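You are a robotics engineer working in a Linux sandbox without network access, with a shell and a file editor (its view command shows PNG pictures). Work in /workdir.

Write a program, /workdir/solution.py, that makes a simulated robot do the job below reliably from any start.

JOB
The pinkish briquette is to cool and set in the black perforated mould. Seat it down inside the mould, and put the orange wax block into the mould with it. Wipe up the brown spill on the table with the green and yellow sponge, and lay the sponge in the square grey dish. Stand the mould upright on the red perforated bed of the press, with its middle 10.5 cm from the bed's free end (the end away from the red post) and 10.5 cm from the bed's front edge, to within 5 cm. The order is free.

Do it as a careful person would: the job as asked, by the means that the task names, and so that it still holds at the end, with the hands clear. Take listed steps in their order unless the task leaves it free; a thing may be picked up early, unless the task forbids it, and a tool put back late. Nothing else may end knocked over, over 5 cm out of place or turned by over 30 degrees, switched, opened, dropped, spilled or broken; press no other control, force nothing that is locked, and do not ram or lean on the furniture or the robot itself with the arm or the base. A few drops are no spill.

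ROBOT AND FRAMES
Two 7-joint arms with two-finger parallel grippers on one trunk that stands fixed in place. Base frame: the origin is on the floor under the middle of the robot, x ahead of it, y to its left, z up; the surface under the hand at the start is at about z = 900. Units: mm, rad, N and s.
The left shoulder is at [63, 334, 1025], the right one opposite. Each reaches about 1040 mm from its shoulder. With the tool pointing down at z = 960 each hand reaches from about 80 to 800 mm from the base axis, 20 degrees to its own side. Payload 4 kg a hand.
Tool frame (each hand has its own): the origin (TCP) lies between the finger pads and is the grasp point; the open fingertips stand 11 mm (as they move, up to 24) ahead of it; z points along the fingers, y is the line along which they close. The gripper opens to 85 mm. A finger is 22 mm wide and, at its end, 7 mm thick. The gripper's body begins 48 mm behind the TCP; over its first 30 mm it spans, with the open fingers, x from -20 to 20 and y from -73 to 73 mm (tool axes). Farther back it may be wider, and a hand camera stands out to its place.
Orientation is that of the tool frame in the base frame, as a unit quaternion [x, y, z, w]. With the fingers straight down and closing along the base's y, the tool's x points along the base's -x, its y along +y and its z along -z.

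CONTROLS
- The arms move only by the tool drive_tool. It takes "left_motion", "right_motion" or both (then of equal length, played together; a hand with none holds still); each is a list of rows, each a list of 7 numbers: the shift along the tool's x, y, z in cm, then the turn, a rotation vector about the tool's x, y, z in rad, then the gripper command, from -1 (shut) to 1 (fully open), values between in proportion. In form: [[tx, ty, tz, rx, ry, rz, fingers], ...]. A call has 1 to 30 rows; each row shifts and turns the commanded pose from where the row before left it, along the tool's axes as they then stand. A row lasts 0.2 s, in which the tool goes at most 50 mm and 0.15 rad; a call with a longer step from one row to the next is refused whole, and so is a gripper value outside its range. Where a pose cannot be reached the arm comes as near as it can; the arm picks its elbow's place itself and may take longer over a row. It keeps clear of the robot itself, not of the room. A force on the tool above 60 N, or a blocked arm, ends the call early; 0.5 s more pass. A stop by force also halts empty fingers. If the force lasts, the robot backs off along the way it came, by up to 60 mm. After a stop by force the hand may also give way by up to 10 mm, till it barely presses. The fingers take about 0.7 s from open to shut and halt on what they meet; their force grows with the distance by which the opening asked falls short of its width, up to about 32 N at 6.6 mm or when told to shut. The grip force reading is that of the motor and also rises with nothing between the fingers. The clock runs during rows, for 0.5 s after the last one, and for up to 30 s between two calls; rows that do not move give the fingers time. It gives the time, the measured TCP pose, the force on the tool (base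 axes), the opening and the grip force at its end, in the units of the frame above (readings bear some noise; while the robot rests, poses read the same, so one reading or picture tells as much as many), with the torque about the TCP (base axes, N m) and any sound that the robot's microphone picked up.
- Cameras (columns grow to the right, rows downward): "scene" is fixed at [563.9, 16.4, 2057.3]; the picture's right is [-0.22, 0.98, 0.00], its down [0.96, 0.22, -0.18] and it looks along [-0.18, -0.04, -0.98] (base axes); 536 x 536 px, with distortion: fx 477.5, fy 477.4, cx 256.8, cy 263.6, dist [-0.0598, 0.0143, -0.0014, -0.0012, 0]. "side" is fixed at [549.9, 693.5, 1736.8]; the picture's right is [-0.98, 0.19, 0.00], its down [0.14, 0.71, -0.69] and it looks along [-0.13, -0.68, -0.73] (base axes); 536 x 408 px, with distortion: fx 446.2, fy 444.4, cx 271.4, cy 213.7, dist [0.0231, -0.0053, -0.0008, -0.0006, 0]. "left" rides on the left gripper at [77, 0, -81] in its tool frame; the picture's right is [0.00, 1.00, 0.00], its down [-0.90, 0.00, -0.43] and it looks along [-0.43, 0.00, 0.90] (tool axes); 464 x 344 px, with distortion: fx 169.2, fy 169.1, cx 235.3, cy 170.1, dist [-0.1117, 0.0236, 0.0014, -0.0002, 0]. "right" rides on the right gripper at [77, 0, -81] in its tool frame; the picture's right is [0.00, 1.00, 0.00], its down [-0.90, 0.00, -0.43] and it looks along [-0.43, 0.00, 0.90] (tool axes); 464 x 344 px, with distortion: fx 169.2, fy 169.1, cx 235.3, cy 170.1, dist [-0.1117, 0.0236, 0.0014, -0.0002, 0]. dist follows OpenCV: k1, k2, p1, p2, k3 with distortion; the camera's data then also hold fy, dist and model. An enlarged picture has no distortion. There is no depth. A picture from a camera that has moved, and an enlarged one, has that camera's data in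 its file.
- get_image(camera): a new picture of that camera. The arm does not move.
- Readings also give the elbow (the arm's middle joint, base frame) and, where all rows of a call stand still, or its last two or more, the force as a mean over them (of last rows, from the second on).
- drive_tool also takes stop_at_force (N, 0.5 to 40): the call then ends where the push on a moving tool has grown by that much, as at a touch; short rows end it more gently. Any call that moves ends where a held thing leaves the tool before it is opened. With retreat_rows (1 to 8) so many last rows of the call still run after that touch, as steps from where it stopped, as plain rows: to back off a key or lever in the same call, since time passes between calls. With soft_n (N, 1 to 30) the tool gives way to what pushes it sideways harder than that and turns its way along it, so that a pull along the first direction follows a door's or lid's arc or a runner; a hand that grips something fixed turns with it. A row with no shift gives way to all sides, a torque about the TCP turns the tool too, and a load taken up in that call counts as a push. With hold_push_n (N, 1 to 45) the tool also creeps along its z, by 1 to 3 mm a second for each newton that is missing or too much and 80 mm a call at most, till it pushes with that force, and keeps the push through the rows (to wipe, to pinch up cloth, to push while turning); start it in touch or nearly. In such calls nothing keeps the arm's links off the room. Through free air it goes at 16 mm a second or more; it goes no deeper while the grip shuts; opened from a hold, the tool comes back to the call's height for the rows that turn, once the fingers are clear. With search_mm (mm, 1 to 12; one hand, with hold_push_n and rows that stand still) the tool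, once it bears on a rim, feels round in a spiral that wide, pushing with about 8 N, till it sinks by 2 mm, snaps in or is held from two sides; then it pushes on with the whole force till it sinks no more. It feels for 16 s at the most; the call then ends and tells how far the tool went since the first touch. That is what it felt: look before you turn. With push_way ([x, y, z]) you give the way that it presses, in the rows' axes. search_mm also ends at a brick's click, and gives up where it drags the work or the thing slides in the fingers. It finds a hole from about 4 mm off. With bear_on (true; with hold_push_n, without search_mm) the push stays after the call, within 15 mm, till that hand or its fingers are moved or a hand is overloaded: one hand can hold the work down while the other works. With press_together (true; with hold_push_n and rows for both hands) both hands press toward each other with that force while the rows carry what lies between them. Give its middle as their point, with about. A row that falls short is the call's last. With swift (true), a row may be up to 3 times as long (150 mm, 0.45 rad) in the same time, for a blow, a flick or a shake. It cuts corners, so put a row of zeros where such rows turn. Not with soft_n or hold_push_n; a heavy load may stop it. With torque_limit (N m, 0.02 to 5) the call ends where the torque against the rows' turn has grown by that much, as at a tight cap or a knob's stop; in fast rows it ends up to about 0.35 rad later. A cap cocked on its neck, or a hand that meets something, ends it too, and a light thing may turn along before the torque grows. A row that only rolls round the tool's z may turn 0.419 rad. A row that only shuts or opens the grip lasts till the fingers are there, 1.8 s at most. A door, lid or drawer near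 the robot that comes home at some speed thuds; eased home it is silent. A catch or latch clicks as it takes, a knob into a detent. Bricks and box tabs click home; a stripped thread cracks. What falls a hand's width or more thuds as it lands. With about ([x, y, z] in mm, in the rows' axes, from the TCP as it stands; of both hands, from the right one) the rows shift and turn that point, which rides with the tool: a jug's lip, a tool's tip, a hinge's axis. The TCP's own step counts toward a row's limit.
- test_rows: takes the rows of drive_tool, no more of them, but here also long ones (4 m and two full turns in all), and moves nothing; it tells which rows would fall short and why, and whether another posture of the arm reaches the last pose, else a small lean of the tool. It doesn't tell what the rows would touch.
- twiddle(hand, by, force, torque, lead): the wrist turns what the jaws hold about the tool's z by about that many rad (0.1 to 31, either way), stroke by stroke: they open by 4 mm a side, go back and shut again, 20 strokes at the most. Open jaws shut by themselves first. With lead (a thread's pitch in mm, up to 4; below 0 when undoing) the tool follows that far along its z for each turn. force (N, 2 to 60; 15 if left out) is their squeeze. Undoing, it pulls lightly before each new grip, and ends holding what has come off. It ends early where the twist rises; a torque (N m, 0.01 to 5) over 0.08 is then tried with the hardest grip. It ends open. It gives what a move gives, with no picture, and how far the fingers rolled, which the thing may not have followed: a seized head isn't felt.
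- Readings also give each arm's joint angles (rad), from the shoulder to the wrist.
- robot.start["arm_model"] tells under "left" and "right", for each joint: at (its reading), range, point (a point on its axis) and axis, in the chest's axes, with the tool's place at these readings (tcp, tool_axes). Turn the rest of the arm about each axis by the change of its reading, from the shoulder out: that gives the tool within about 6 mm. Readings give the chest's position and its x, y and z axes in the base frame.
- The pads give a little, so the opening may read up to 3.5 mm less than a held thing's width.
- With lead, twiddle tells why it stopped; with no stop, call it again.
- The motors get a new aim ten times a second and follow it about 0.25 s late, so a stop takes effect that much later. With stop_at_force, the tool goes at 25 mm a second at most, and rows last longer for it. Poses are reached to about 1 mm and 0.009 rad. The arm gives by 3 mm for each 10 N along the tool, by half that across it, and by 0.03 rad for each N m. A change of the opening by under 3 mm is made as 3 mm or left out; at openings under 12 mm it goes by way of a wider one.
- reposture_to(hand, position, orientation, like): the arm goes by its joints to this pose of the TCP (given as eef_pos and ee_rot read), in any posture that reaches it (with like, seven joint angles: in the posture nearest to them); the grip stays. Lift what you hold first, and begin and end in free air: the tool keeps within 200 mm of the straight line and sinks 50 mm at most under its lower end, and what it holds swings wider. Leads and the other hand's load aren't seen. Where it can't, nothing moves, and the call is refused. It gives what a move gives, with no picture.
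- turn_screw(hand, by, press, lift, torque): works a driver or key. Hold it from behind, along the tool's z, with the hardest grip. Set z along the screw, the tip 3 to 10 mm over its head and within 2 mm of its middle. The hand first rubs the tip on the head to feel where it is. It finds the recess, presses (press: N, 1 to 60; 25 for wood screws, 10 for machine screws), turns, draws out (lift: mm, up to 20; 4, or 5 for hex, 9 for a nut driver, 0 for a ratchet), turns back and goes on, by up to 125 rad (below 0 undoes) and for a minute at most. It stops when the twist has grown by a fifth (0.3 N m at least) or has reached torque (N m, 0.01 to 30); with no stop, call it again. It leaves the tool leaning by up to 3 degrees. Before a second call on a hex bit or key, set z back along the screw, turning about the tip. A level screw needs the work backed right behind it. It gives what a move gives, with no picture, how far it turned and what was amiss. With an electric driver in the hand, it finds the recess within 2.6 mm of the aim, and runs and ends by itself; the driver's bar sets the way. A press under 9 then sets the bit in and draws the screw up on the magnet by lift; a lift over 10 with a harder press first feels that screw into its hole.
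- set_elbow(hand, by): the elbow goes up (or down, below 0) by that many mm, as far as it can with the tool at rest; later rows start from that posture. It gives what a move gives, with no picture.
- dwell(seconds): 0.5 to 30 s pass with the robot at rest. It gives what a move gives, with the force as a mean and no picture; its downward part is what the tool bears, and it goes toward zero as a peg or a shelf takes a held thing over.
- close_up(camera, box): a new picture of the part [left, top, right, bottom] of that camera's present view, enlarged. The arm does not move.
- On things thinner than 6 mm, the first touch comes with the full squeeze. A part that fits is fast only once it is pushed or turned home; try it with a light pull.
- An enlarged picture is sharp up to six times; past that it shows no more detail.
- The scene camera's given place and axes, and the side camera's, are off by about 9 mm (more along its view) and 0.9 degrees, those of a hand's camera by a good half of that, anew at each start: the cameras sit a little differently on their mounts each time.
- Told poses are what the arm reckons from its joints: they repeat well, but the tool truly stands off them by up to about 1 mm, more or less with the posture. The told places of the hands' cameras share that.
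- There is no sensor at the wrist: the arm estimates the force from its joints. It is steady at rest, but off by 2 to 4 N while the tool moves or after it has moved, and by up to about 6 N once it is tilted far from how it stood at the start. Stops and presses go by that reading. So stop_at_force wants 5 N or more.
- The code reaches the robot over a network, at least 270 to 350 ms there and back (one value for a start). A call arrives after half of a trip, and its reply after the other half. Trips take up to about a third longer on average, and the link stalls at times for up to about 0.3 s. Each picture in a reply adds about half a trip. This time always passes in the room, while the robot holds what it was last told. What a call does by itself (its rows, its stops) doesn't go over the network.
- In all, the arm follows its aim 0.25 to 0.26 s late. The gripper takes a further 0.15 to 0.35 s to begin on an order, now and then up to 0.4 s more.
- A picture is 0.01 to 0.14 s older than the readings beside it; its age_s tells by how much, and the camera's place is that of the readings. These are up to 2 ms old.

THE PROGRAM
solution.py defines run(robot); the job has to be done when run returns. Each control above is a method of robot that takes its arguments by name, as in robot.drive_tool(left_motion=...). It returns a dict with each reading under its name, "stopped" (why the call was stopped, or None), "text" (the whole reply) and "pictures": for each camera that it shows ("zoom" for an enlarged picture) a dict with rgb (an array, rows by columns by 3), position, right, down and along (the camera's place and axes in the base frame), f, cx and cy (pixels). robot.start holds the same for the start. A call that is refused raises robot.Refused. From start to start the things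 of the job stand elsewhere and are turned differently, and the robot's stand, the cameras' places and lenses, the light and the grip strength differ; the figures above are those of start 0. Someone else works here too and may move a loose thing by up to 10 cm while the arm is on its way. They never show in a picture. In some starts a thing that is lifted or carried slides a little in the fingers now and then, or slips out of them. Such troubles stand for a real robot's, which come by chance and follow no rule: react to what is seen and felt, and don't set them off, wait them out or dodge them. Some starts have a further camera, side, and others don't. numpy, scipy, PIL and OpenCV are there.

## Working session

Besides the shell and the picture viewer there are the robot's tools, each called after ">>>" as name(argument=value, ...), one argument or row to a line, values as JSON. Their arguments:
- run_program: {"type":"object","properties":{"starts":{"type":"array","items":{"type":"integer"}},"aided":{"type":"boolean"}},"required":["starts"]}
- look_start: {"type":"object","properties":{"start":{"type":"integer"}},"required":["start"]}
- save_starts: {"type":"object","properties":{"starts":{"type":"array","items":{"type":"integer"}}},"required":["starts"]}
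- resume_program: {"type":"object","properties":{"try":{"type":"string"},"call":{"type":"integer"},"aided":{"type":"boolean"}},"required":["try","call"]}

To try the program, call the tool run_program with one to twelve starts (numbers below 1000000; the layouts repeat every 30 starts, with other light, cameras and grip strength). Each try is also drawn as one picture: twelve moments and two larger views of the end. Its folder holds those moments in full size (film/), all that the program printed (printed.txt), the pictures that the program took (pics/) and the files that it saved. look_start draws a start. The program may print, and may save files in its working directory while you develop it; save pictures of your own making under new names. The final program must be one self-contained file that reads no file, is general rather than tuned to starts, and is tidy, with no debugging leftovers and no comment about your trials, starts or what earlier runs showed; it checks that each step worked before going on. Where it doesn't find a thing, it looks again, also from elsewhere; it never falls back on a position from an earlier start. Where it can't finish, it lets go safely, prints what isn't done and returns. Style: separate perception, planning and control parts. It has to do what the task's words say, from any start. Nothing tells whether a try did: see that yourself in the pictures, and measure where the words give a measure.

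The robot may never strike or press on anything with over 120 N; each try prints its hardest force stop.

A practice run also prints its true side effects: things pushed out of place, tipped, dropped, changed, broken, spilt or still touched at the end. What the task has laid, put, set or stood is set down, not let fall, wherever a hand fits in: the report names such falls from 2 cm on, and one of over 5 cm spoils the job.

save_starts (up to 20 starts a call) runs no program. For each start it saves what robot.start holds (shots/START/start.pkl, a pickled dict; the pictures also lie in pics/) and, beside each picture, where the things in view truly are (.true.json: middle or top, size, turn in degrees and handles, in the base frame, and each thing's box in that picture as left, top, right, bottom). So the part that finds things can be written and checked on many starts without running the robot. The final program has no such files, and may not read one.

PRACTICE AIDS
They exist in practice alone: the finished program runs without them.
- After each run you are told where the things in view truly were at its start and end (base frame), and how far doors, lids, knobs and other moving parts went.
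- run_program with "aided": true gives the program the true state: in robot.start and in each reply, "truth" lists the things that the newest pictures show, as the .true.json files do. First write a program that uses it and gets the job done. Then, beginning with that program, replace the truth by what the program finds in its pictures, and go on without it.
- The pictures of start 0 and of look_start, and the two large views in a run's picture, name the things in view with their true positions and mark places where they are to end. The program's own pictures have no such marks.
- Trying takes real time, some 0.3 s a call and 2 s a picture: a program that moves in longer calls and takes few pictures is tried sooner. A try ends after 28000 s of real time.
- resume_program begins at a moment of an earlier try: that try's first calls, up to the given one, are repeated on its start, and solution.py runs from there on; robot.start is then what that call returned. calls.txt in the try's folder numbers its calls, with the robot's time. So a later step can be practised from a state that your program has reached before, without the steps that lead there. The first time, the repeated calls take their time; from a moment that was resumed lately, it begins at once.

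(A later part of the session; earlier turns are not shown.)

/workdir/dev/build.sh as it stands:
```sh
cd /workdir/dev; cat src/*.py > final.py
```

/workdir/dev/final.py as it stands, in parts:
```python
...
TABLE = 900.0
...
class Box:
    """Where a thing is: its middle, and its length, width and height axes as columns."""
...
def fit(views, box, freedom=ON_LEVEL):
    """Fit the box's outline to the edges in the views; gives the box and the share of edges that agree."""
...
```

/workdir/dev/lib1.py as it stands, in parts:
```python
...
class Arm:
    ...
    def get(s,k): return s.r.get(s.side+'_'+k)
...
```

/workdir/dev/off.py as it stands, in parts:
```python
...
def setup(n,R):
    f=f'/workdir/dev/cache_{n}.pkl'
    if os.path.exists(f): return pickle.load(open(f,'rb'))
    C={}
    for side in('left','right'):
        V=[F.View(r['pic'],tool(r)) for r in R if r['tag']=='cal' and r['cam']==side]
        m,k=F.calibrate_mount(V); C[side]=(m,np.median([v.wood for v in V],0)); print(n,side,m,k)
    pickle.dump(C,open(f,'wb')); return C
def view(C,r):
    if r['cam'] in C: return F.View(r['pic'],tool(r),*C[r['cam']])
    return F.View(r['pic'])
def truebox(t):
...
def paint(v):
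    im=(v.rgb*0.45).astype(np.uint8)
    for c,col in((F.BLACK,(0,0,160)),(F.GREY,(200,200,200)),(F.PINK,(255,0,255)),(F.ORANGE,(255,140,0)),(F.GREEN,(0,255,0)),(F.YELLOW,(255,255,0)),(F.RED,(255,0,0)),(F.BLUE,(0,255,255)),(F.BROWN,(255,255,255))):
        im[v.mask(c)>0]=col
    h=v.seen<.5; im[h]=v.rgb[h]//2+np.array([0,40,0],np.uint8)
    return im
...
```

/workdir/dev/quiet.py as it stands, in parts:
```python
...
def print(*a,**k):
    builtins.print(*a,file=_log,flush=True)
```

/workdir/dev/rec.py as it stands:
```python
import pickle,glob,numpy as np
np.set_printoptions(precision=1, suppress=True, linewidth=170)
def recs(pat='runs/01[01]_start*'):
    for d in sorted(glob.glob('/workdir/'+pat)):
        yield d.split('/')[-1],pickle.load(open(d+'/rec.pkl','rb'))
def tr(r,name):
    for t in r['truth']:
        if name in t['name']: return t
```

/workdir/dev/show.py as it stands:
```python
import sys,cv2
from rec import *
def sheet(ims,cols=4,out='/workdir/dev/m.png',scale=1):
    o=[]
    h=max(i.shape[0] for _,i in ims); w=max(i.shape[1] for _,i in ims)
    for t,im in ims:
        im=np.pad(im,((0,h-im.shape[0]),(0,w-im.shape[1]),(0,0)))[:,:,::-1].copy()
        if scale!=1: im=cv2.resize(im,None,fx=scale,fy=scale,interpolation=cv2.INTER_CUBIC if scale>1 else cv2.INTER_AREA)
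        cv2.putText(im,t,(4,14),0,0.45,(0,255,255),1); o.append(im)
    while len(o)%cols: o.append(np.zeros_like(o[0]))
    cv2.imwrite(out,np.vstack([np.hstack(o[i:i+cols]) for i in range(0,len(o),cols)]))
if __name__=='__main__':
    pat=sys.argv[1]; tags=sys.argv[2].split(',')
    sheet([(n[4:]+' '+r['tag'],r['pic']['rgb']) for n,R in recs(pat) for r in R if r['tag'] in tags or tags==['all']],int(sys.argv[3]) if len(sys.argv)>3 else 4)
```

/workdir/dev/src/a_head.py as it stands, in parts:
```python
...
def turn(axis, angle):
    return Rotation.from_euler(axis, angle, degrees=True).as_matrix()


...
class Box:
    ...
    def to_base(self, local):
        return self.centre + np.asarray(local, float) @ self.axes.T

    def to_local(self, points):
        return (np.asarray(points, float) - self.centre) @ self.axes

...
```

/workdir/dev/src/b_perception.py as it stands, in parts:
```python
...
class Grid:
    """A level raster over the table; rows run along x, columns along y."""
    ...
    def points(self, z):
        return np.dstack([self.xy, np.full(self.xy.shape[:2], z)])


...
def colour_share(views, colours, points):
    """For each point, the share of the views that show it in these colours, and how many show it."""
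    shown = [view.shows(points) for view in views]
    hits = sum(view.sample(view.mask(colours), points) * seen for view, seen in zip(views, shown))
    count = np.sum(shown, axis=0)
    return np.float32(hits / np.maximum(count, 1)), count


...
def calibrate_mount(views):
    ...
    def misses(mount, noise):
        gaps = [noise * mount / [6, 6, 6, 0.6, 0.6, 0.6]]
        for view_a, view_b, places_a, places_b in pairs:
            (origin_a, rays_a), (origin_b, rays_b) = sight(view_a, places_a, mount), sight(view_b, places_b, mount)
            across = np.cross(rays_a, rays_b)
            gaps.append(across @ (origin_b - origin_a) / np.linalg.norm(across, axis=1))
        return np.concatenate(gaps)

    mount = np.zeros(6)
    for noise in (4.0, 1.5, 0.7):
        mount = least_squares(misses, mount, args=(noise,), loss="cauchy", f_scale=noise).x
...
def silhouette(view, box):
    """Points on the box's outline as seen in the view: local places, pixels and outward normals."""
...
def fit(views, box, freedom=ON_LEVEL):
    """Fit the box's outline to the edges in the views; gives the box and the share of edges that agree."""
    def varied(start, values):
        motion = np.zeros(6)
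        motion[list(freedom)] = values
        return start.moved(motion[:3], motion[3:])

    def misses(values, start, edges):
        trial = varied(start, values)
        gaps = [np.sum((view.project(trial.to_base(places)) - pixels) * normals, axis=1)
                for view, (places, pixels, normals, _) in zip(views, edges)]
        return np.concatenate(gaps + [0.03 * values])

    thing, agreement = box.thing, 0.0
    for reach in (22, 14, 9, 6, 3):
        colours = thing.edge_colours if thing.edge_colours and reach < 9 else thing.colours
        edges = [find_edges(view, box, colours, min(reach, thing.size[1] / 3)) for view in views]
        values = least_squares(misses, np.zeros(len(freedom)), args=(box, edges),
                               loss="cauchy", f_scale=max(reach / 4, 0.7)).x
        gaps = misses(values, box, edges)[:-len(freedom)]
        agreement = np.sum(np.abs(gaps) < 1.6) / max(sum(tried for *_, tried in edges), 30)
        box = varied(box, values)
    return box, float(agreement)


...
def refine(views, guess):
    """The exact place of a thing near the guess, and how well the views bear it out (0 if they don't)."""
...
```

View /workdir/dev/m.png

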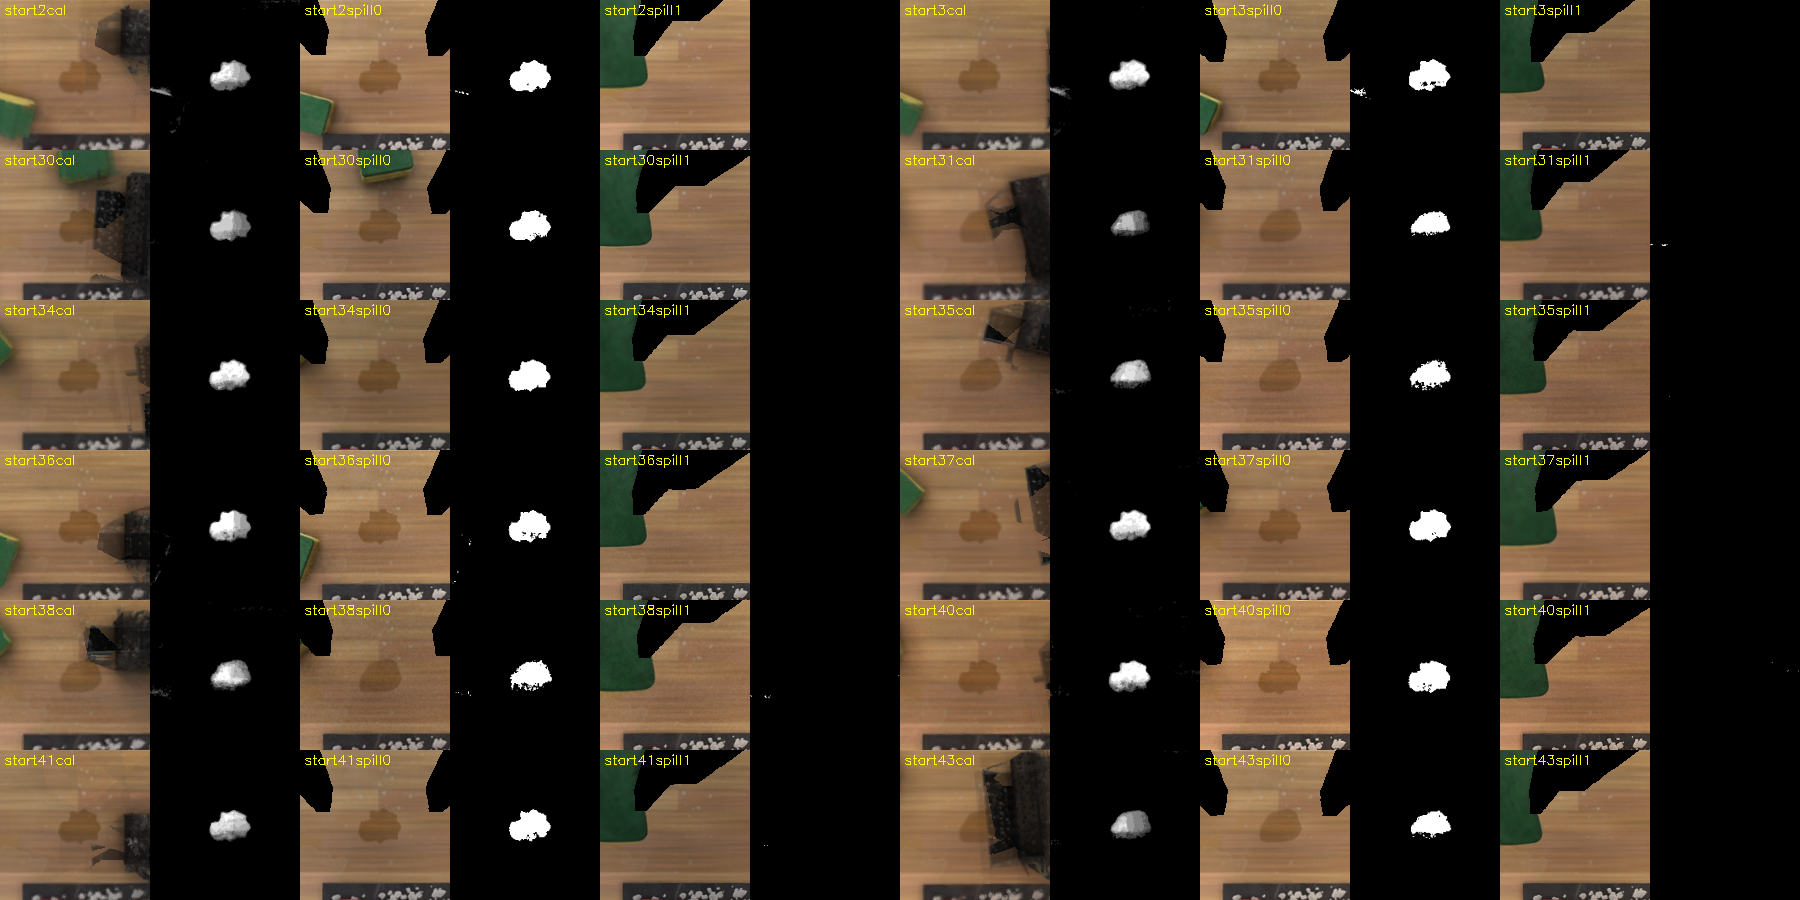

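```bash
cd /workdir/dev; cat > t10.py <<'E'
from off import *
from scipy.spatial.transform import Rotation as Rot
np.set_printoptions(precision=1)
for n,R in recs():
    C=setup(n,R)
    G={r['tag']:r for r in R if r['cam']=='left'}
    t=truebox(tr(G['briq1'],'wet')); b=F.refine([view(C,G['briq1'])],t)[0]
    g=G['briq_gripped']
    loc=g['R'].T@(b.centre-g['p']); 
    ax=b.axes if b.axes[:,0]@g['R'][:,0]>0 else b.axes@F.turn('z',180)
    ax=g['R'].T@ax; loc[1]=0
    ax=(F.turn('y',-35)@np.diag([1,-1,-1]))
    o=n[4:]
    for tag in('briq_gripped','briq_lifted','briq_side','briq_over'):
        r=G[tag]; pri=F.Box(F.BRIQUETTE,r['p']+r['R']@loc,r['R']@ax)
        f,ag=F.fit([view(C,r)],pri,F.IN_JAWS)
        tt=tr(r,'wet')
        if tt: o+=' | %s fit %s pitch %.1f true %s tilt %s ag %.2f'%(tag[5:8],pri.to_local(f.centre)[[0,2]],Rot.from_matrix(pri.axes.T@f.axes).as_rotvec(degrees=True)[1],pri.to_local(tt['centre'])[[0,2]],tt.get('tilt'),ag)
    print(o)
    V=[view(C,r) for r in R if r['tag']=='cal']
    bed=truebox([tr(r,'loading') for r in R if tr(r,'loading')][0])
    print('   post',[F.colour_share(V,F.RED,bed.to_base([(s*x,y,z) for x in(205,215,225) for y in(-10,0,10) for z in range(110,220,15)]))[0].mean() for s in(-1,1)])
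E
python3 t10.py
```

```text
start2 | gri fit [0.1 1.1] pitch 1.6 true [-1.9  1. ] tilt 0 ag 0.88 | lif fit [0.5 1. ] pitch 1.2 true [-1.5  1. ] tilt 0 ag 0.83 | sid fit [-0.4  0.7] pitch -0.0 true [-1.5  0.3] tilt 0 ag 0.73 | ove fit [-0.1 -0.5] pitch -0.4 true [-1.7 -0.4] tilt 0 ag 0.79
   post [np.float32(0.11111111), np.float32(0.0)]
start3 | gri fit [-2.1  1.7] pitch -2.7 true [2.4 1. ] tilt 0 ag 0.64 | lif fit [-2.7  1.5] pitch -3.7 true [1.9 0.6] tilt 0 ag 0.67 | sid fit [-2.1  2.1] pitch -2.6 true [1.6 1.1] tilt 0 ag 0.60 | ove fit [-0.3 -2.3] pitch -2.0 true [ 1.6 -2.6] tilt 0 ag 0.79
   post [np.float32(0.07638889), np.float32(0.018518519)]
start30 | gri fit [-0.1 -1.1] pitch -0.9 true [-0.8 -0. ] tilt 0 ag 0.54 | lif fit [ 0.8 -1.9] pitch 0.3 true [-1.1  0.8] tilt 0 ag 0.55 | sid fit [ 0.3 -8.2] pitch 0.9 true [-1.4 -7.4] tilt 0 ag 0.77 | ove fit [  0.5 -13. ] pitch 1.0 true [ -1.9 -10. ] tilt 1 ag 0.61
   post [np.float32(0.45277774), np.float32(0.043221936)]
start31 | gri fit [-1.4  0.7] pitch -2.3 true [1.6 1. ] tilt 0 ag 0.80 | lif fit [-0.5  1.2] pitch -0.7 true [1.2 1.2] tilt 0 ag 0.70 | sid fit [-2.7 -0.7] pitch -10.0 true [0.5 1.7] tilt 0 ag 0.48 | ove fit [-1.5 -1.8] pitch -7.2 true [0.5 0.5] tilt 1 ag 0.61
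   post [np.float32(0.0), np.float32(0.0)]
start34 | gri fit [-3.3  4.1] pitch -1.3 true [3.1 1. ] tilt 0 ag 0.61 | lif fit [-2.9  1.1] pitch -4.5 true [2.5 0.8] tilt 0 ag 0.55 | sid fit [ -1.7 -10.6] pitch -1.9 true [  2.3 -10.5] tilt 1 ag 0.63 | ove fit [ -2.  -12.4] pitch -4.8 true [  1.7 -11.4] tilt 1 ag 0.61
   post [np.float32(0.16666667), np.float32(0.013888889)]
start35 | gri fit [-2.4 -7.4] pitch -12.9 true [2.1 1. ] tilt 0 ag 0.42 | lif fit [-2.4 -7.1] pitch -11.9 true [2.2 1. ] tilt 0 ag 0.31 | sid fit [-3.9 -0.7] pitch -4.1 true [2.5 0. ] tilt 0 ag 0.60 | ove fit [-2.5 -1.3] pitch -2.3 true [2.3 0.8] tilt 0 ag 0.52
   post [np.float32(0.16666667), np.float32(0.0)]
start36 | gri fit [ 2.6 -0. ] pitch 3.1 true [ 0.1 -0. ] tilt 0 ag 0.65 | lif fit [ 1.7 -2.4] pitch -0.1 true [-0.5  0.8] tilt 1 ag 0.56 | sid fit [ 2.6 -2.7] pitch 0.2 true [0.5 0.3] tilt 0 ag 0.54 | ove fit [ 3.4 -0.2] pitch 2.5 true [1.2 0.5] tilt 0 ag 0.50
   post [np.float32(0.4097222), np.float32(0.044308133)]
start37 | gri fit [-1.5  1.2] pitch -1.9 true [1.7 1. ] tilt 0 ag 0.81 | lif fit [-1.4  0.6] pitch -2.4 true [1.  0.1] tilt 0 ag 0.79 | sid fit [-1.  -3.3] pitch -2.6 true [ 1.5 -3.6] tilt 0 ag 0.67 | ove fit [ -0.7 -11.7] pitch -1.2 true [  0.6 -10. ] tilt 2 ag 0.85
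   post [np.float32(0.11111111), np.float32(0.008680556)]
start38 | gri fit [-1.2  0.7] pitch -2.7 true [1.4 1. ] tilt 0 ag 0.77 | lif fit [-0.8  0.6] pitch -2.6 true [2.1 0.2] tilt 0 ag 0.77 | sid fit [-1.9  2.5] pitch -3.0 true [1.7 1.1] tilt 0 ag 0.63 | ove fit [-0.7  0.3] pitch -4.8 true [0.8 0.8] tilt 0 ag 0.63
   post [np.float32(0.5277778), np.float32(0.059606478)]
start40 | gri fit [-2.8  2.8] pitch -1.2 true [1.7 0. ] tilt 0 ag 0.73 | lif fit [-3.8  2.7] pitch -4.6 true [1.6 0.9] tilt 0 ag 0.70 | sid fit [-2.4 -3.4] pitch -1.7 true [ 1.1 -4.2] tilt 0 ag 0.81 | ove fit [-1.6 -3.4] pitch -2.7 true [ 1.  -3.8] tilt 0 ag 0.78
   post [np.float32(0.041666668), np.float32(0.035088435)]
start41 | gri fit [-1.8  0.4] pitch -2.4 true [1.7 1. ] tilt 0 ag 0.83 | lif fit [-1.7  0.3] pitch -2.1 true [2.1 0.2] tilt 0 ag 0.77 | sid fit [-2.4  0.4] pitch -3.4 true [2.2 0.2] tilt 0 ag 0.65 | ove fit [-0.9  0.2] pitch -1.9 true [2.4 0.8] tilt 0 ag 0.82
   post [np.float32(0.20833333), np.float32(0.009259259)]
start43 | gri fit [-3.6  4.8] pitch -2.4 true [0.3 1. ] tilt 0 ag 0.58 | lif fit [-4.6  5.5] pitch -2.6 true [0.1 0.2] tilt 0 ag 0.54 | sid fit [-2.8  6.9] pitch -0.8 true [-0.4  1.2] tilt 0 ag 0.46 | ove fit [1.  2.9] pitch 1.4 true [-0.6 -0.6] tilt 0 ag 0.46
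   post [np.float32(0.2361111), np.float32(0.009259259)]
```

```bash
cd /workdir/dev; cat > t11.py <<'E'
from off import *
ims=[]
for n,R in recs('runs/011_start3[0168]'):
    C=setup(n,R)
    V=[view(C,r) for r in R if r['tag']=='cal']
    bed=[tr(r,'loading') for r in R if tr(r,'loading')][0]['top']
    g=F.Grid((bed[0]-400,bed[1]-500),(bed[0]+300,bed[1]+600),4)
    for z in(980,1020,1060,1100,1140,1180):
        P=g.points(z)
        red,c=F.colour_share(V,F.RED,P); blue,_=F.colour_share(V,F.BLUE+F.YELLOW,P)
        im=np.uint8(np.dstack([red,blue,blue])*255*(c>=3)[...,None]); im[(c<3)]=(40,40,40); im[100,125]=255; im[100,41]=255
        im[(blue>.6)&(c>=3)]=(0,255,0)
        ims.append((n[4:]+' %d'%z,im))
    if '31' in n: raw=[(r['cam'],v.rgb[::2,::2]) for r,v in zip([r for r in R if r['tag']=='cal'],V)]
sheet(ims+raw,6)
E
python3 t11.py 2>/dev/null
```

```text
(no output)
```

View /workdir/dev/m.png

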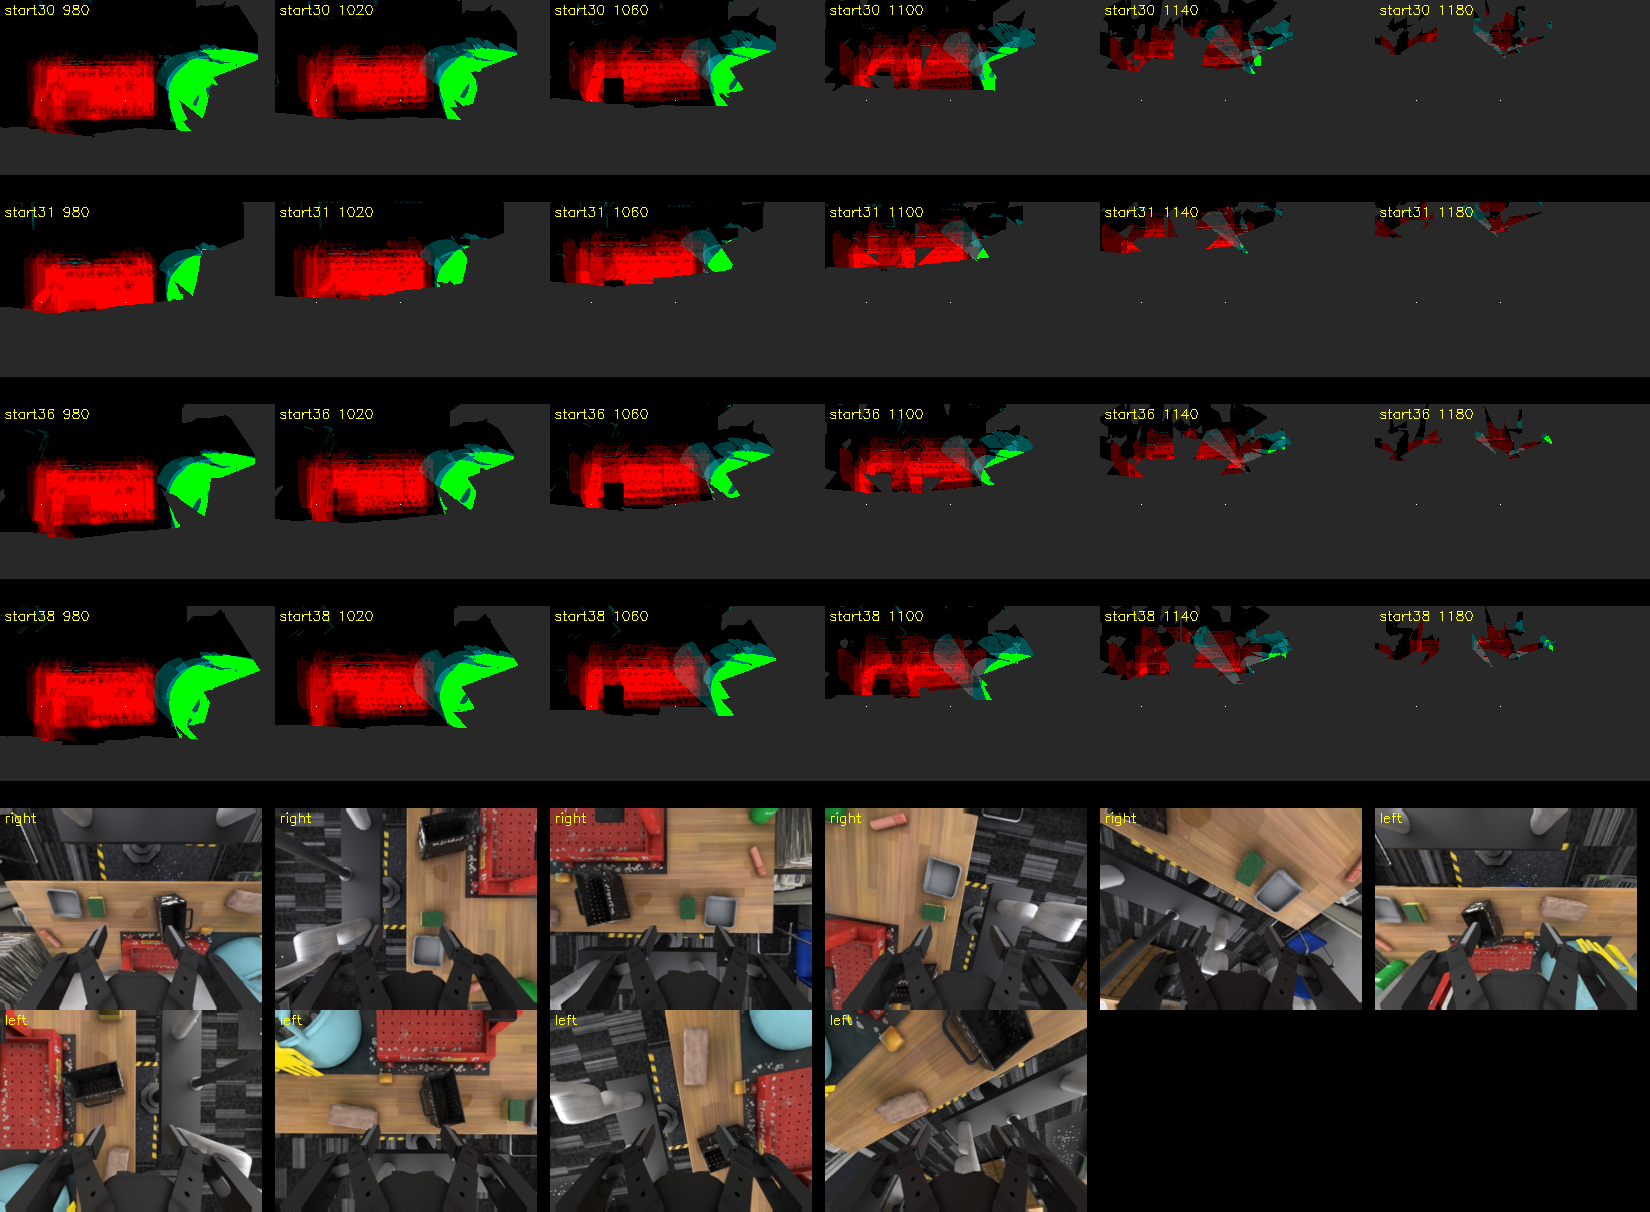

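```bash
cd /workdir/dev; cat > t12.py <<'E'
from off import *
np.set_printoptions(precision=1)
for n,R in recs():
    C=setup(n,R)
    G={r['tag']:r for r in R if r['cam']=='left'}
    o=n[4:]+' mount %s'%C['left'][0]
    for tag,key in(('mould1','mould'),('briq1','wet'),('briq2','wet'),('briq_gripped','wet'),('wax2','wax b'),('mould_bed','mould')):
        r=G[tag]; t=truebox(tr(r,key)); b=F.refine([view(C,r)],t)[0]
        o+=' | %s %4.1f'%(tag,(r['R'].T@(b.centre-t.centre))[1])
        if tag=='briq_gripped': o+=' (tool %4.1f)'%(r['R'].T@(b.centre-r['p']))[1]
    print(o)
E
python3 t12.py
```

```text
start2 mount [-5.  -1.4 -0.8 -0.3 -0.2  0. ] | mould1  0.8 | briq1  0.4 | briq2  0.6 | briq_gripped  1.0 (tool  0.4) | wax2  0.4 | mould_bed  0.0
start3 mount [-2.9  2.3  2.8  0.2  0.3  0.1] | mould1 -0.4 | briq1  0.3 | briq2  0.3 | briq_gripped  0.1 (tool  0.3) | wax2  0.8 | mould_bed  0.6
start30 mount [ 2.6  2.7  4.9  0.4 -0.1  0.2] | mould1  0.4 | briq1  0.3 | briq2  0.8 | briq_gripped  1.4 (tool  1.0) | wax2  0.8 | mould_bed  0.8
start31 mount [-0.8 -3.4 -2.7  0.  -0.3 -0.5] | mould1  1.4 | briq1  0.4 | briq2  0.5 | briq_gripped  0.7 (tool  0.2) | wax2  0.6 | mould_bed -10.8
start34 mount [-4.5  1.8  5.2  0.1 -0.1 -0.3] | mould1  0.5 | briq1  0.1 | briq2  0.8 | briq_gripped  0.7 (tool  1.2) | wax2  0.2 | mould_bed  1.2
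start35 mount [-13.6   1.    9.3  -0.2  -0.1  -0.1] | mould1 -1.2 | briq1  1.6 | briq2  1.9 | briq_gripped  3.9 (tool  3.6) | wax2 -0.4 | mould_bed  1.0
start36 mount [-5.   0.4 -0.4 -0.2 -0.1 -0.1] | mould1 -0.0 | briq1  0.3 | briq2  0.5 | briq_gripped  1.4 (tool  1.4) | wax2  0.5 | mould_bed  0.1
start37 mount [-1.9  4.   1.9 -0.7 -0.2  0.1] | mould1 -0.4 | briq1 -0.0 | briq2 -0.0 | briq_gripped  0.7 (tool  0.3) | wax2  1.0 | mould_bed  0.2
start38 mount [ 2.9 -1.  -0.6  0.5 -0.2  0.5] | mould1 -1.1 | briq1 -0.5 | briq2 -0.4 | briq_gripped -0.2 (tool -0.2) | wax2  1.2 | mould_bed -0.6
start40 mount [ 1.5  2.9 -4.1  0.2 -0.3 -0.2] | mould1 -0.7 | briq1  0.7 | briq2  0.9 | briq_gripped  0.7 (tool  0.6) | wax2  0.5 | mould_bed -1.0
start41 mount [-6.3  2.7 10.2  0.3  0.1  0.2] | mould1 -0.1 | briq1  0.0 | briq2 -0.1 | briq_gripped  0.2 (tool  0.1) | wax2  0.6 | mould_bed  0.5
start43 mount [-0.  -5.1 14.3  0.3  0.4  0.1] | mould1  2.0 | briq1  2.6 | briq2  3.0 | briq_gripped  3.0 (tool  1.4) | wax2  1.9 | mould_bed  1.2
```

```bash
cd /workdir/dev; cat > t13.py <<'E'
from off import *
import sys
ims=[]
def panel(v,boxes,k=2):
    im=cv2.resize((255*(v.rgb/255.)**.6).astype(np.uint8),None,fx=k,fy=k,interpolation=cv2.INTER_CUBIC)
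    for B,col in boxes:
        for p in F.silhouette(v,B)[1]: cv2.circle(im,tuple(np.round((p+.5)*k-.5).astype(int).tolist()),1,col,-1)
    return im
for pat,tag,key in(('35','briq1','wet'),('35','briq_gripped','wet'),('31','mould_bed','mould'),('36','mould_bed','mould')):
    n,R=next(recs('runs/011_start'+pat)); C=setup(n,R)
    r=[r for r in R if r['tag']==tag and r['cam']=='left'][0]; v=view(C,r); t=truebox(tr(r,key)); b,s=F.refine([v],t); print(s,F.fit([v],t)[0].centre-t.centre,b.centre-t.centre)
    ims.append((n+tag,panel(v,[(t,(0,255,0)),(b,(255,0,255))])[60:760,280:780])); ims.append(('',cv2.resize(paint(v),None,fx=2,fy=2)[60:760,280:780]))
sheet(ims,4)
E
python3 t13.py
```

```text
1.9523809523809523 [-1.6  2.1  0. ] [-1.6  2.1  0. ]
1.62 [-3.9  3.5  0. ] [-3.9  3.5  0. ]
0.0 [1260.    10.1    0. ] [1260.    10.1    0. ]
1.54155260630143 [-14.4  -0.2   0. ] [ 0.3 -0.1  0. ]
```

View /workdir/dev/m.png

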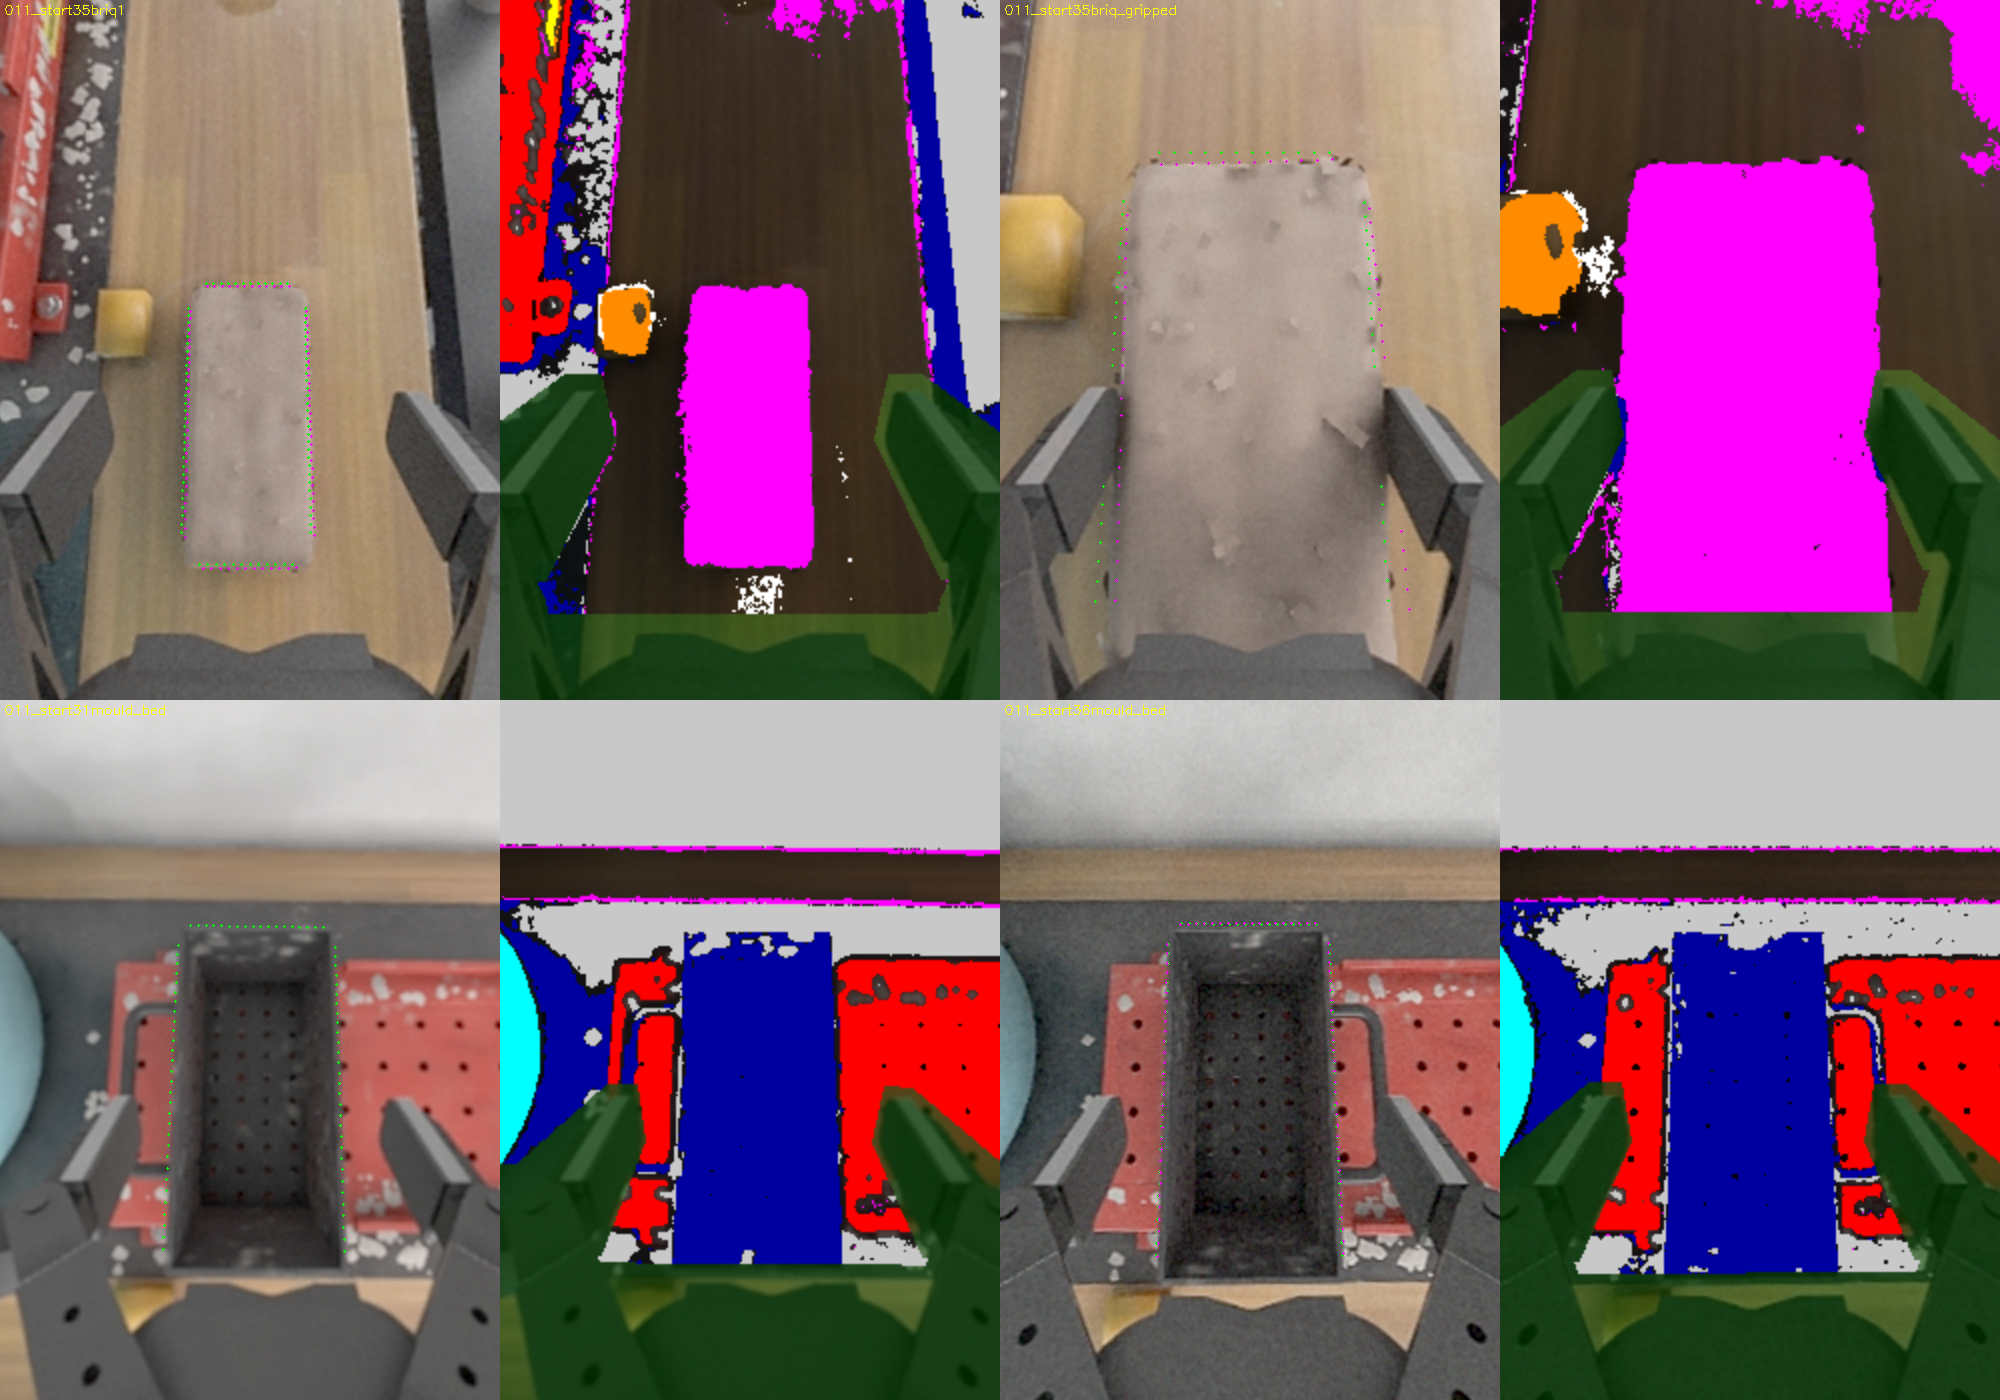

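```bash
cd /workdir/dev; cat > t14.py <<'E'
from off import *
import off,sys
np.set_printoptions(precision=1)
Z=[]
for n,R in recs():
    C=setup(n,R)
    G={r['tag']:r for r in R if r['cam'] in C}
    o=n[4:]
    zz=[]
    for tag,key in(('mould1','mould'),('briq1','wet'),('briq2','wet'),('wax2','wax b'),('sponge1','sponge'),('sponge2','sponge')):
        r=G[tag]; t=truebox(tr(r,key)); b=F.fit([view(C,r)],t,(0,1,2,5))[0]
        e=F.turn('z',np.degrees(np.arctan2(r['R'][0,1],-r['R'][1,1]))).T@(b.centre-t.centre)
        o+=' | %s %s'%(tag,e); zz.append(e)
    print(o); Z.append(zz)
print(np.mean(Z,0).ravel(),'\n',np.std(Z,0).ravel())
E
python3 - <<'E'
s=open('src/b_perception.py').read()
s=s.replace('''args=(box, edges),
                               loss="cauchy"''','''args=(box, edges), bounds=(-reach, reach),
                               loss="cauchy"''')
open('src/b_perception.py','w').write(s)
E
sh build.sh; python3 t14.py
python3 - <<'E'
s=open('src/b_perception.py').read()
s=s.replace('''            gaps.append(across @ (origin_b - origin_a) / np.linalg.norm(across, axis=1))
''','''            gaps.append(across @ (origin_b - origin_a) / np.linalg.norm(across, axis=1))
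            on_a = origin_a + rays_a * (TABLE - origin_a[2]) / rays_a[:, 2:]
            on_b = origin_b + rays_b * (TABLE - origin_b[2]) / rays_b[:, 2:]
            gaps.append((on_a - on_b)[:, :2].ravel())
''')
open('src/b_perception.py','w').write(s)
E
sh build.sh; mkdir -p oldcache; mv cache_*.pkl oldcache; python3 t14.py
```

```text
start2 | mould1 [-2.3 -1.4 -6.7] | briq1 [ 1.4 -0.4  1.3] | briq2 [ 1.2 -0.8  1.8] | wax2 [ 0.1 -0.8  3.3] | sponge1 [-0.1 -1.3  3.3] | sponge2 [-0.5 -1.3  2. ]
start3 | mould1 [-15.1   0.3  -0.8] | briq1 [-2.  -0.2  1.8] | briq2 [-3.2 -0.2  2.8] | wax2 [ 0.  -0.9  3.4] | sponge1 [-0.9  0.4  2.9] | sponge2 [-1.3 -0.   2. ]
start30 | mould1 [ -6.8  -3.1 -16.2] | briq1 [ 0.7 -0.4  0.3] | briq2 [ 0.1 -0.8  1.1] | wax2 [-0.2 -0.8  1.7] | sponge1 [-0.6 -0.4  4.4] | sponge2 [-0.9 -0.7  3.5]
start31 | mould1 [-0.6 -1.7 -6.4] | briq1 [-1.4 -0.4  0.5] | briq2 [-1.4 -0.5  0.8] | wax2 [ 0.4 -0.5  3.2] | sponge1 [-0.1  0.2  2.1] | sponge2 [-0.4  0.1  1.8]
start34 | mould1 [-3.3 -0.  -4.6] | briq1 [-2.9 -0.1  1.3] | briq2 [-3.4 -0.8  1.8] | wax2 [-1.8 -0.3  2.8] | sponge1 [-1.1 -0.5  3.8] | sponge2 [-0.9 -0.7  2.6]
start35 | mould1 [-0.1  1.1 -1.8] | briq1 [-2.2 -1.7 -0.4] | briq2 [-3.1 -1.8  0.6] | wax2 [-1.3  0.3  0.4] | sponge1 [ 0.1 -0.3  5.6] | sponge2 [-0.3 -0.5  3.8]
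start36 | mould1 [ 1.7  1.1 -8.1] | briq1 [-0.1 -0.3  0.2] | briq2 [-0.  -0.6  1. ] | wax2 [-1.4 -0.5  1.2] | sponge1 [ 1.4 -0.3  5.8] | sponge2 [ 1.2 -0.5  4.4]
start37 | mould1 [ 1.5  0.5 -3.9] | briq1 [-1.8  0.1  1.5] | briq2 [-2.1  0.1  2.4] | wax2 [-0.2 -1.   3.1] | sponge1 [0.2 0.1 3.6] | sponge2 [-0.7 -0.5  2.3]
start38 | mould1 [ 1.8 -0.8 -9.9] | briq1 [-1.2  0.6  1.4] | briq2 [-1.5  0.4  1.3] | wax2 [ 0.3 -1.1  3.9] | sponge1 [ 0.8 -0.4  3.8] | sponge2 [ 0.2 -0.7  2.5]
start40 | mould1 [-2.7  1.3 -6. ] | briq1 [-2.9 -0.4  3.9] | briq2 [-3.7 -0.4  3.9] | wax2 [ 0.1 -0.5  2.8] | sponge1 [ 1.3 -1.6  6.1] | sponge2 [ 0.9 -1.4  3.7]
start41 | mould1 [ 2.1  1.4 -7.6] | briq1 [-1.6  0.   0.8] | briq2 [-1.9  0.1  1.2] | wax2 [-0.7 -0.6  2.4] | sponge1 [-0.2 -0.7  4.3] | sponge2 [-1.  -1.   3.1]
start43 | mould1 [ -1.2  -4.7 -11.5] | briq1 [-0.2 -2.5  2. ] | briq2 [-0.4 -2.9  1.9] | wax2 [ 0.8 -1.9  2. ] | sponge1 [-0.7  1.2  3.8] | sponge2 [-0.9  0.4  2.2]
[-2.1 -0.5 -7.  -1.2 -0.5  1.2 -1.6 -0.7  1.7 -0.3 -0.7  2.5  0.  -0.3  4.1 -0.4 -0.6  2.8] 
 [4.6 1.8 4.  1.3 0.8 1.1 1.5 0.9 0.9 0.8 0.5 1.  0.8 0.7 1.2 0.7 0.5 0.8]
010_start2 left [-5.4 -1.1  0.  -0.2 -0.2 -0. ] 1896
010_start2 right [10.2  1.9  0.5 -0.4  0.6  0.2] 2678
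start2 | mould1 [-1.9 -1.5 -7.6] | briq1 [ 1.8 -0.6  0.4] | briq2 [ 1.6 -1.   0.9] | wax2 [ 0.2 -0.9  2.3] | sponge1 [-0.2 -1.3  3. ] | sponge2 [-0.8 -1.3  1.7]
010_start3 left [-1.7 -1.2 17.5  1.3  0.3 -2.7] 1549
010_start3 right [ 1.6 -0.8 -1.6  0.1  0.1 -0.1] 3539
start3 | mould1 [ -6.5  -0.3 -13. ] | briq1 [ 7.5 -0.6 -9.3] | briq2 [ 6.5  0.3 -8.8] | wax2 [ 7.4  0.2 -9.5] | sponge1 [-0.8  0.3  2.6] | sponge2 [-1.2 -0.1  1.7]
011_start30 left [ 2.1  2.9  5.3  0.4 -0.1  0.2] 3049
011_start30 right [-2.7  6.1 -1.7  0.1 -0.3 -0.2] 3995
start30 | mould1 [ -6.9  -3.2 -16.9] | briq1 [ 0.8 -0.4 -0.3] | briq2 [ 0.1 -0.9  0.6] | wax2 [-0.3 -0.9  1.3] | sponge1 [-0.5 -0.4  4.2] | sponge2 [-0.9 -0.7  3.3]
011_start31 left [-1.4 -3.1 -1.7  0.1 -0.3 -0.5] 1736
011_start31 right [ 5.4 -3.  -5.9  0.4 -0.2 -0.2] 1287
start31 | mould1 [-0.6 -1.9 -7.6] | briq1 [-1.2 -0.6 -0.8] | briq2 [-1.2 -0.7 -0.3] | wax2 [ 0.4 -0.7  2. ] | sponge1 [-0.1  0.3  1.7] | sponge2 [-0.4  0.2  1.4]
011_start34 left [-4.8  2.   6.2  0.2 -0.1 -0.4] 2854
011_start34 right [ 1.1  0.6 -5.8  0.3  0.6  0.1] 2454
start34 | mould1 [-2.9 -0.2 -5.8] | briq1 [-2.5 -0.2 -0.1] | briq2 [-2.9 -1.   0.7] | wax2 [-1.5 -0.5  1.7] | sponge1 [-1.  -0.5  3.2] | sponge2 [-0.7 -0.7  2.1]
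011_start35 left [-13.7   1.2  10.5  -0.1  -0.1  -0.2] 2495
011_start35 right [-0.7 -0.6  3.1  0.2 -0.2 -0.2] 2637
start35 | mould1 [ 0.6  1.  -3.1] | briq1 [-1.3 -1.9 -1.7] | briq2 [-2.2 -2.1 -0.9] | wax2 [-0.7  0.2 -0.5] | sponge1 [ 0.2 -0.5  4.6] | sponge2 [-0.2 -0.6  2.8]
011_start36 left [-5.   0.6  0.6 -0.1 -0.1 -0.2] 2653
011_start36 right [-3.2  0.3 -3.1  0.5 -0.3 -0.9] 3767
start36 | mould1 [ 2.   0.7 -8.3] | briq1 [ 0.5 -0.5 -0.5] | briq2 [ 0.8 -0.8  0.4] | wax2 [-0.9 -0.6  0.2] | sponge1 [ 1.4 -0.3  5.5] | sponge2 [ 1.2 -0.4  4.1]
011_start37 left [-2.4  4.1  2.5 -0.7 -0.1  0.1] 3636
011_start37 right [-1.6  3.8  4.7 -0.1  0.1  0.4] 2508
start37 | mould1 [ 1.4  0.4 -4.1] | briq1 [-1.7  0.1  0.6] | briq2 [-1.9  0.   1.2] | wax2 [-0.3 -1.1  2.7] | sponge1 [0.6 0.  3.1] | sponge2 [-0.4 -0.5  1.8]
011_start38 left [ 2.5 -0.7  0.2  0.5 -0.2  0.4] 3328
011_start38 right [4.3 8.5 5.5 0.2 0.2 0.5] 2189
start38 | mould1 [  2.2  -1.2 -11.4] | briq1 [-0.9  0.4  0.4] | briq2 [-1.4  0.3  0.7] | wax2 [ 0.4 -1.4  3.2] | sponge1 [ 0.9 -0.6  2.7] | sponge2 [ 0.3 -0.8  1.5]
011_start40 left [-1.2 -0.1 18.4  1.3 -0.4 -2.9] 1666
011_start40 right [-6.7  1.3  4.6  0.3  0.2 -0.8] 3344
start40 | mould1 [  5.8   1.  -27.1] | briq1 [  8.1  -1.3 -17.2] | briq2 [  7.2  -0.6 -17.1] | wax2 [  7.    0.2 -18.4] | sponge1 [ 1.2 -1.6  5.6] | sponge2 [ 0.8 -1.4  3.2]
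011_start41 left [-6.4  2.9 10.9  0.4  0.1  0.2] 3291
011_start41 right [ 5.1  5.8 -7.8  0.2 -0.  -0.3] 3197
start41 | mould1 [ 2.5  1.3 -8. ] | briq1 [-1.2 -0.1  0.3] | briq2 [-1.5 -0.1  0.6] | wax2 [-0.7 -0.8  1.1] | sponge1 [-0.1 -0.7  3.8] | sponge2 [-0.9 -1.   2.6]
011_start43 left [-0.6 -4.7 14.3  0.3  0.4  0.2] 1900
011_start43 right [  3.3  -1.9 -12.4   0.2  -0.3   0.4] 3167
start43 | mould1 [ -1.4  -4.8 -11.7] | briq1 [-0.4 -2.7  1.6] | briq2 [-0.7 -3.1  1.4] | wax2 [ 0.4 -2.1  1.7] | sponge1 [-0.5  1.3  3.1] | sponge2 [-0.7  0.4  1.5]
[ -0.5  -0.7 -10.4   0.8  -0.7  -2.2   0.4  -0.8  -1.7   0.9  -0.7  -1.    0.1  -0.3   3.6  -0.3  -0.6   2.3] 
 [3.6 1.8 6.3 3.3 0.8 5.3 3.1 0.9 5.3 2.8 0.6 6.1 0.7 0.7 1.2 0.7 0.5 0.8]
```

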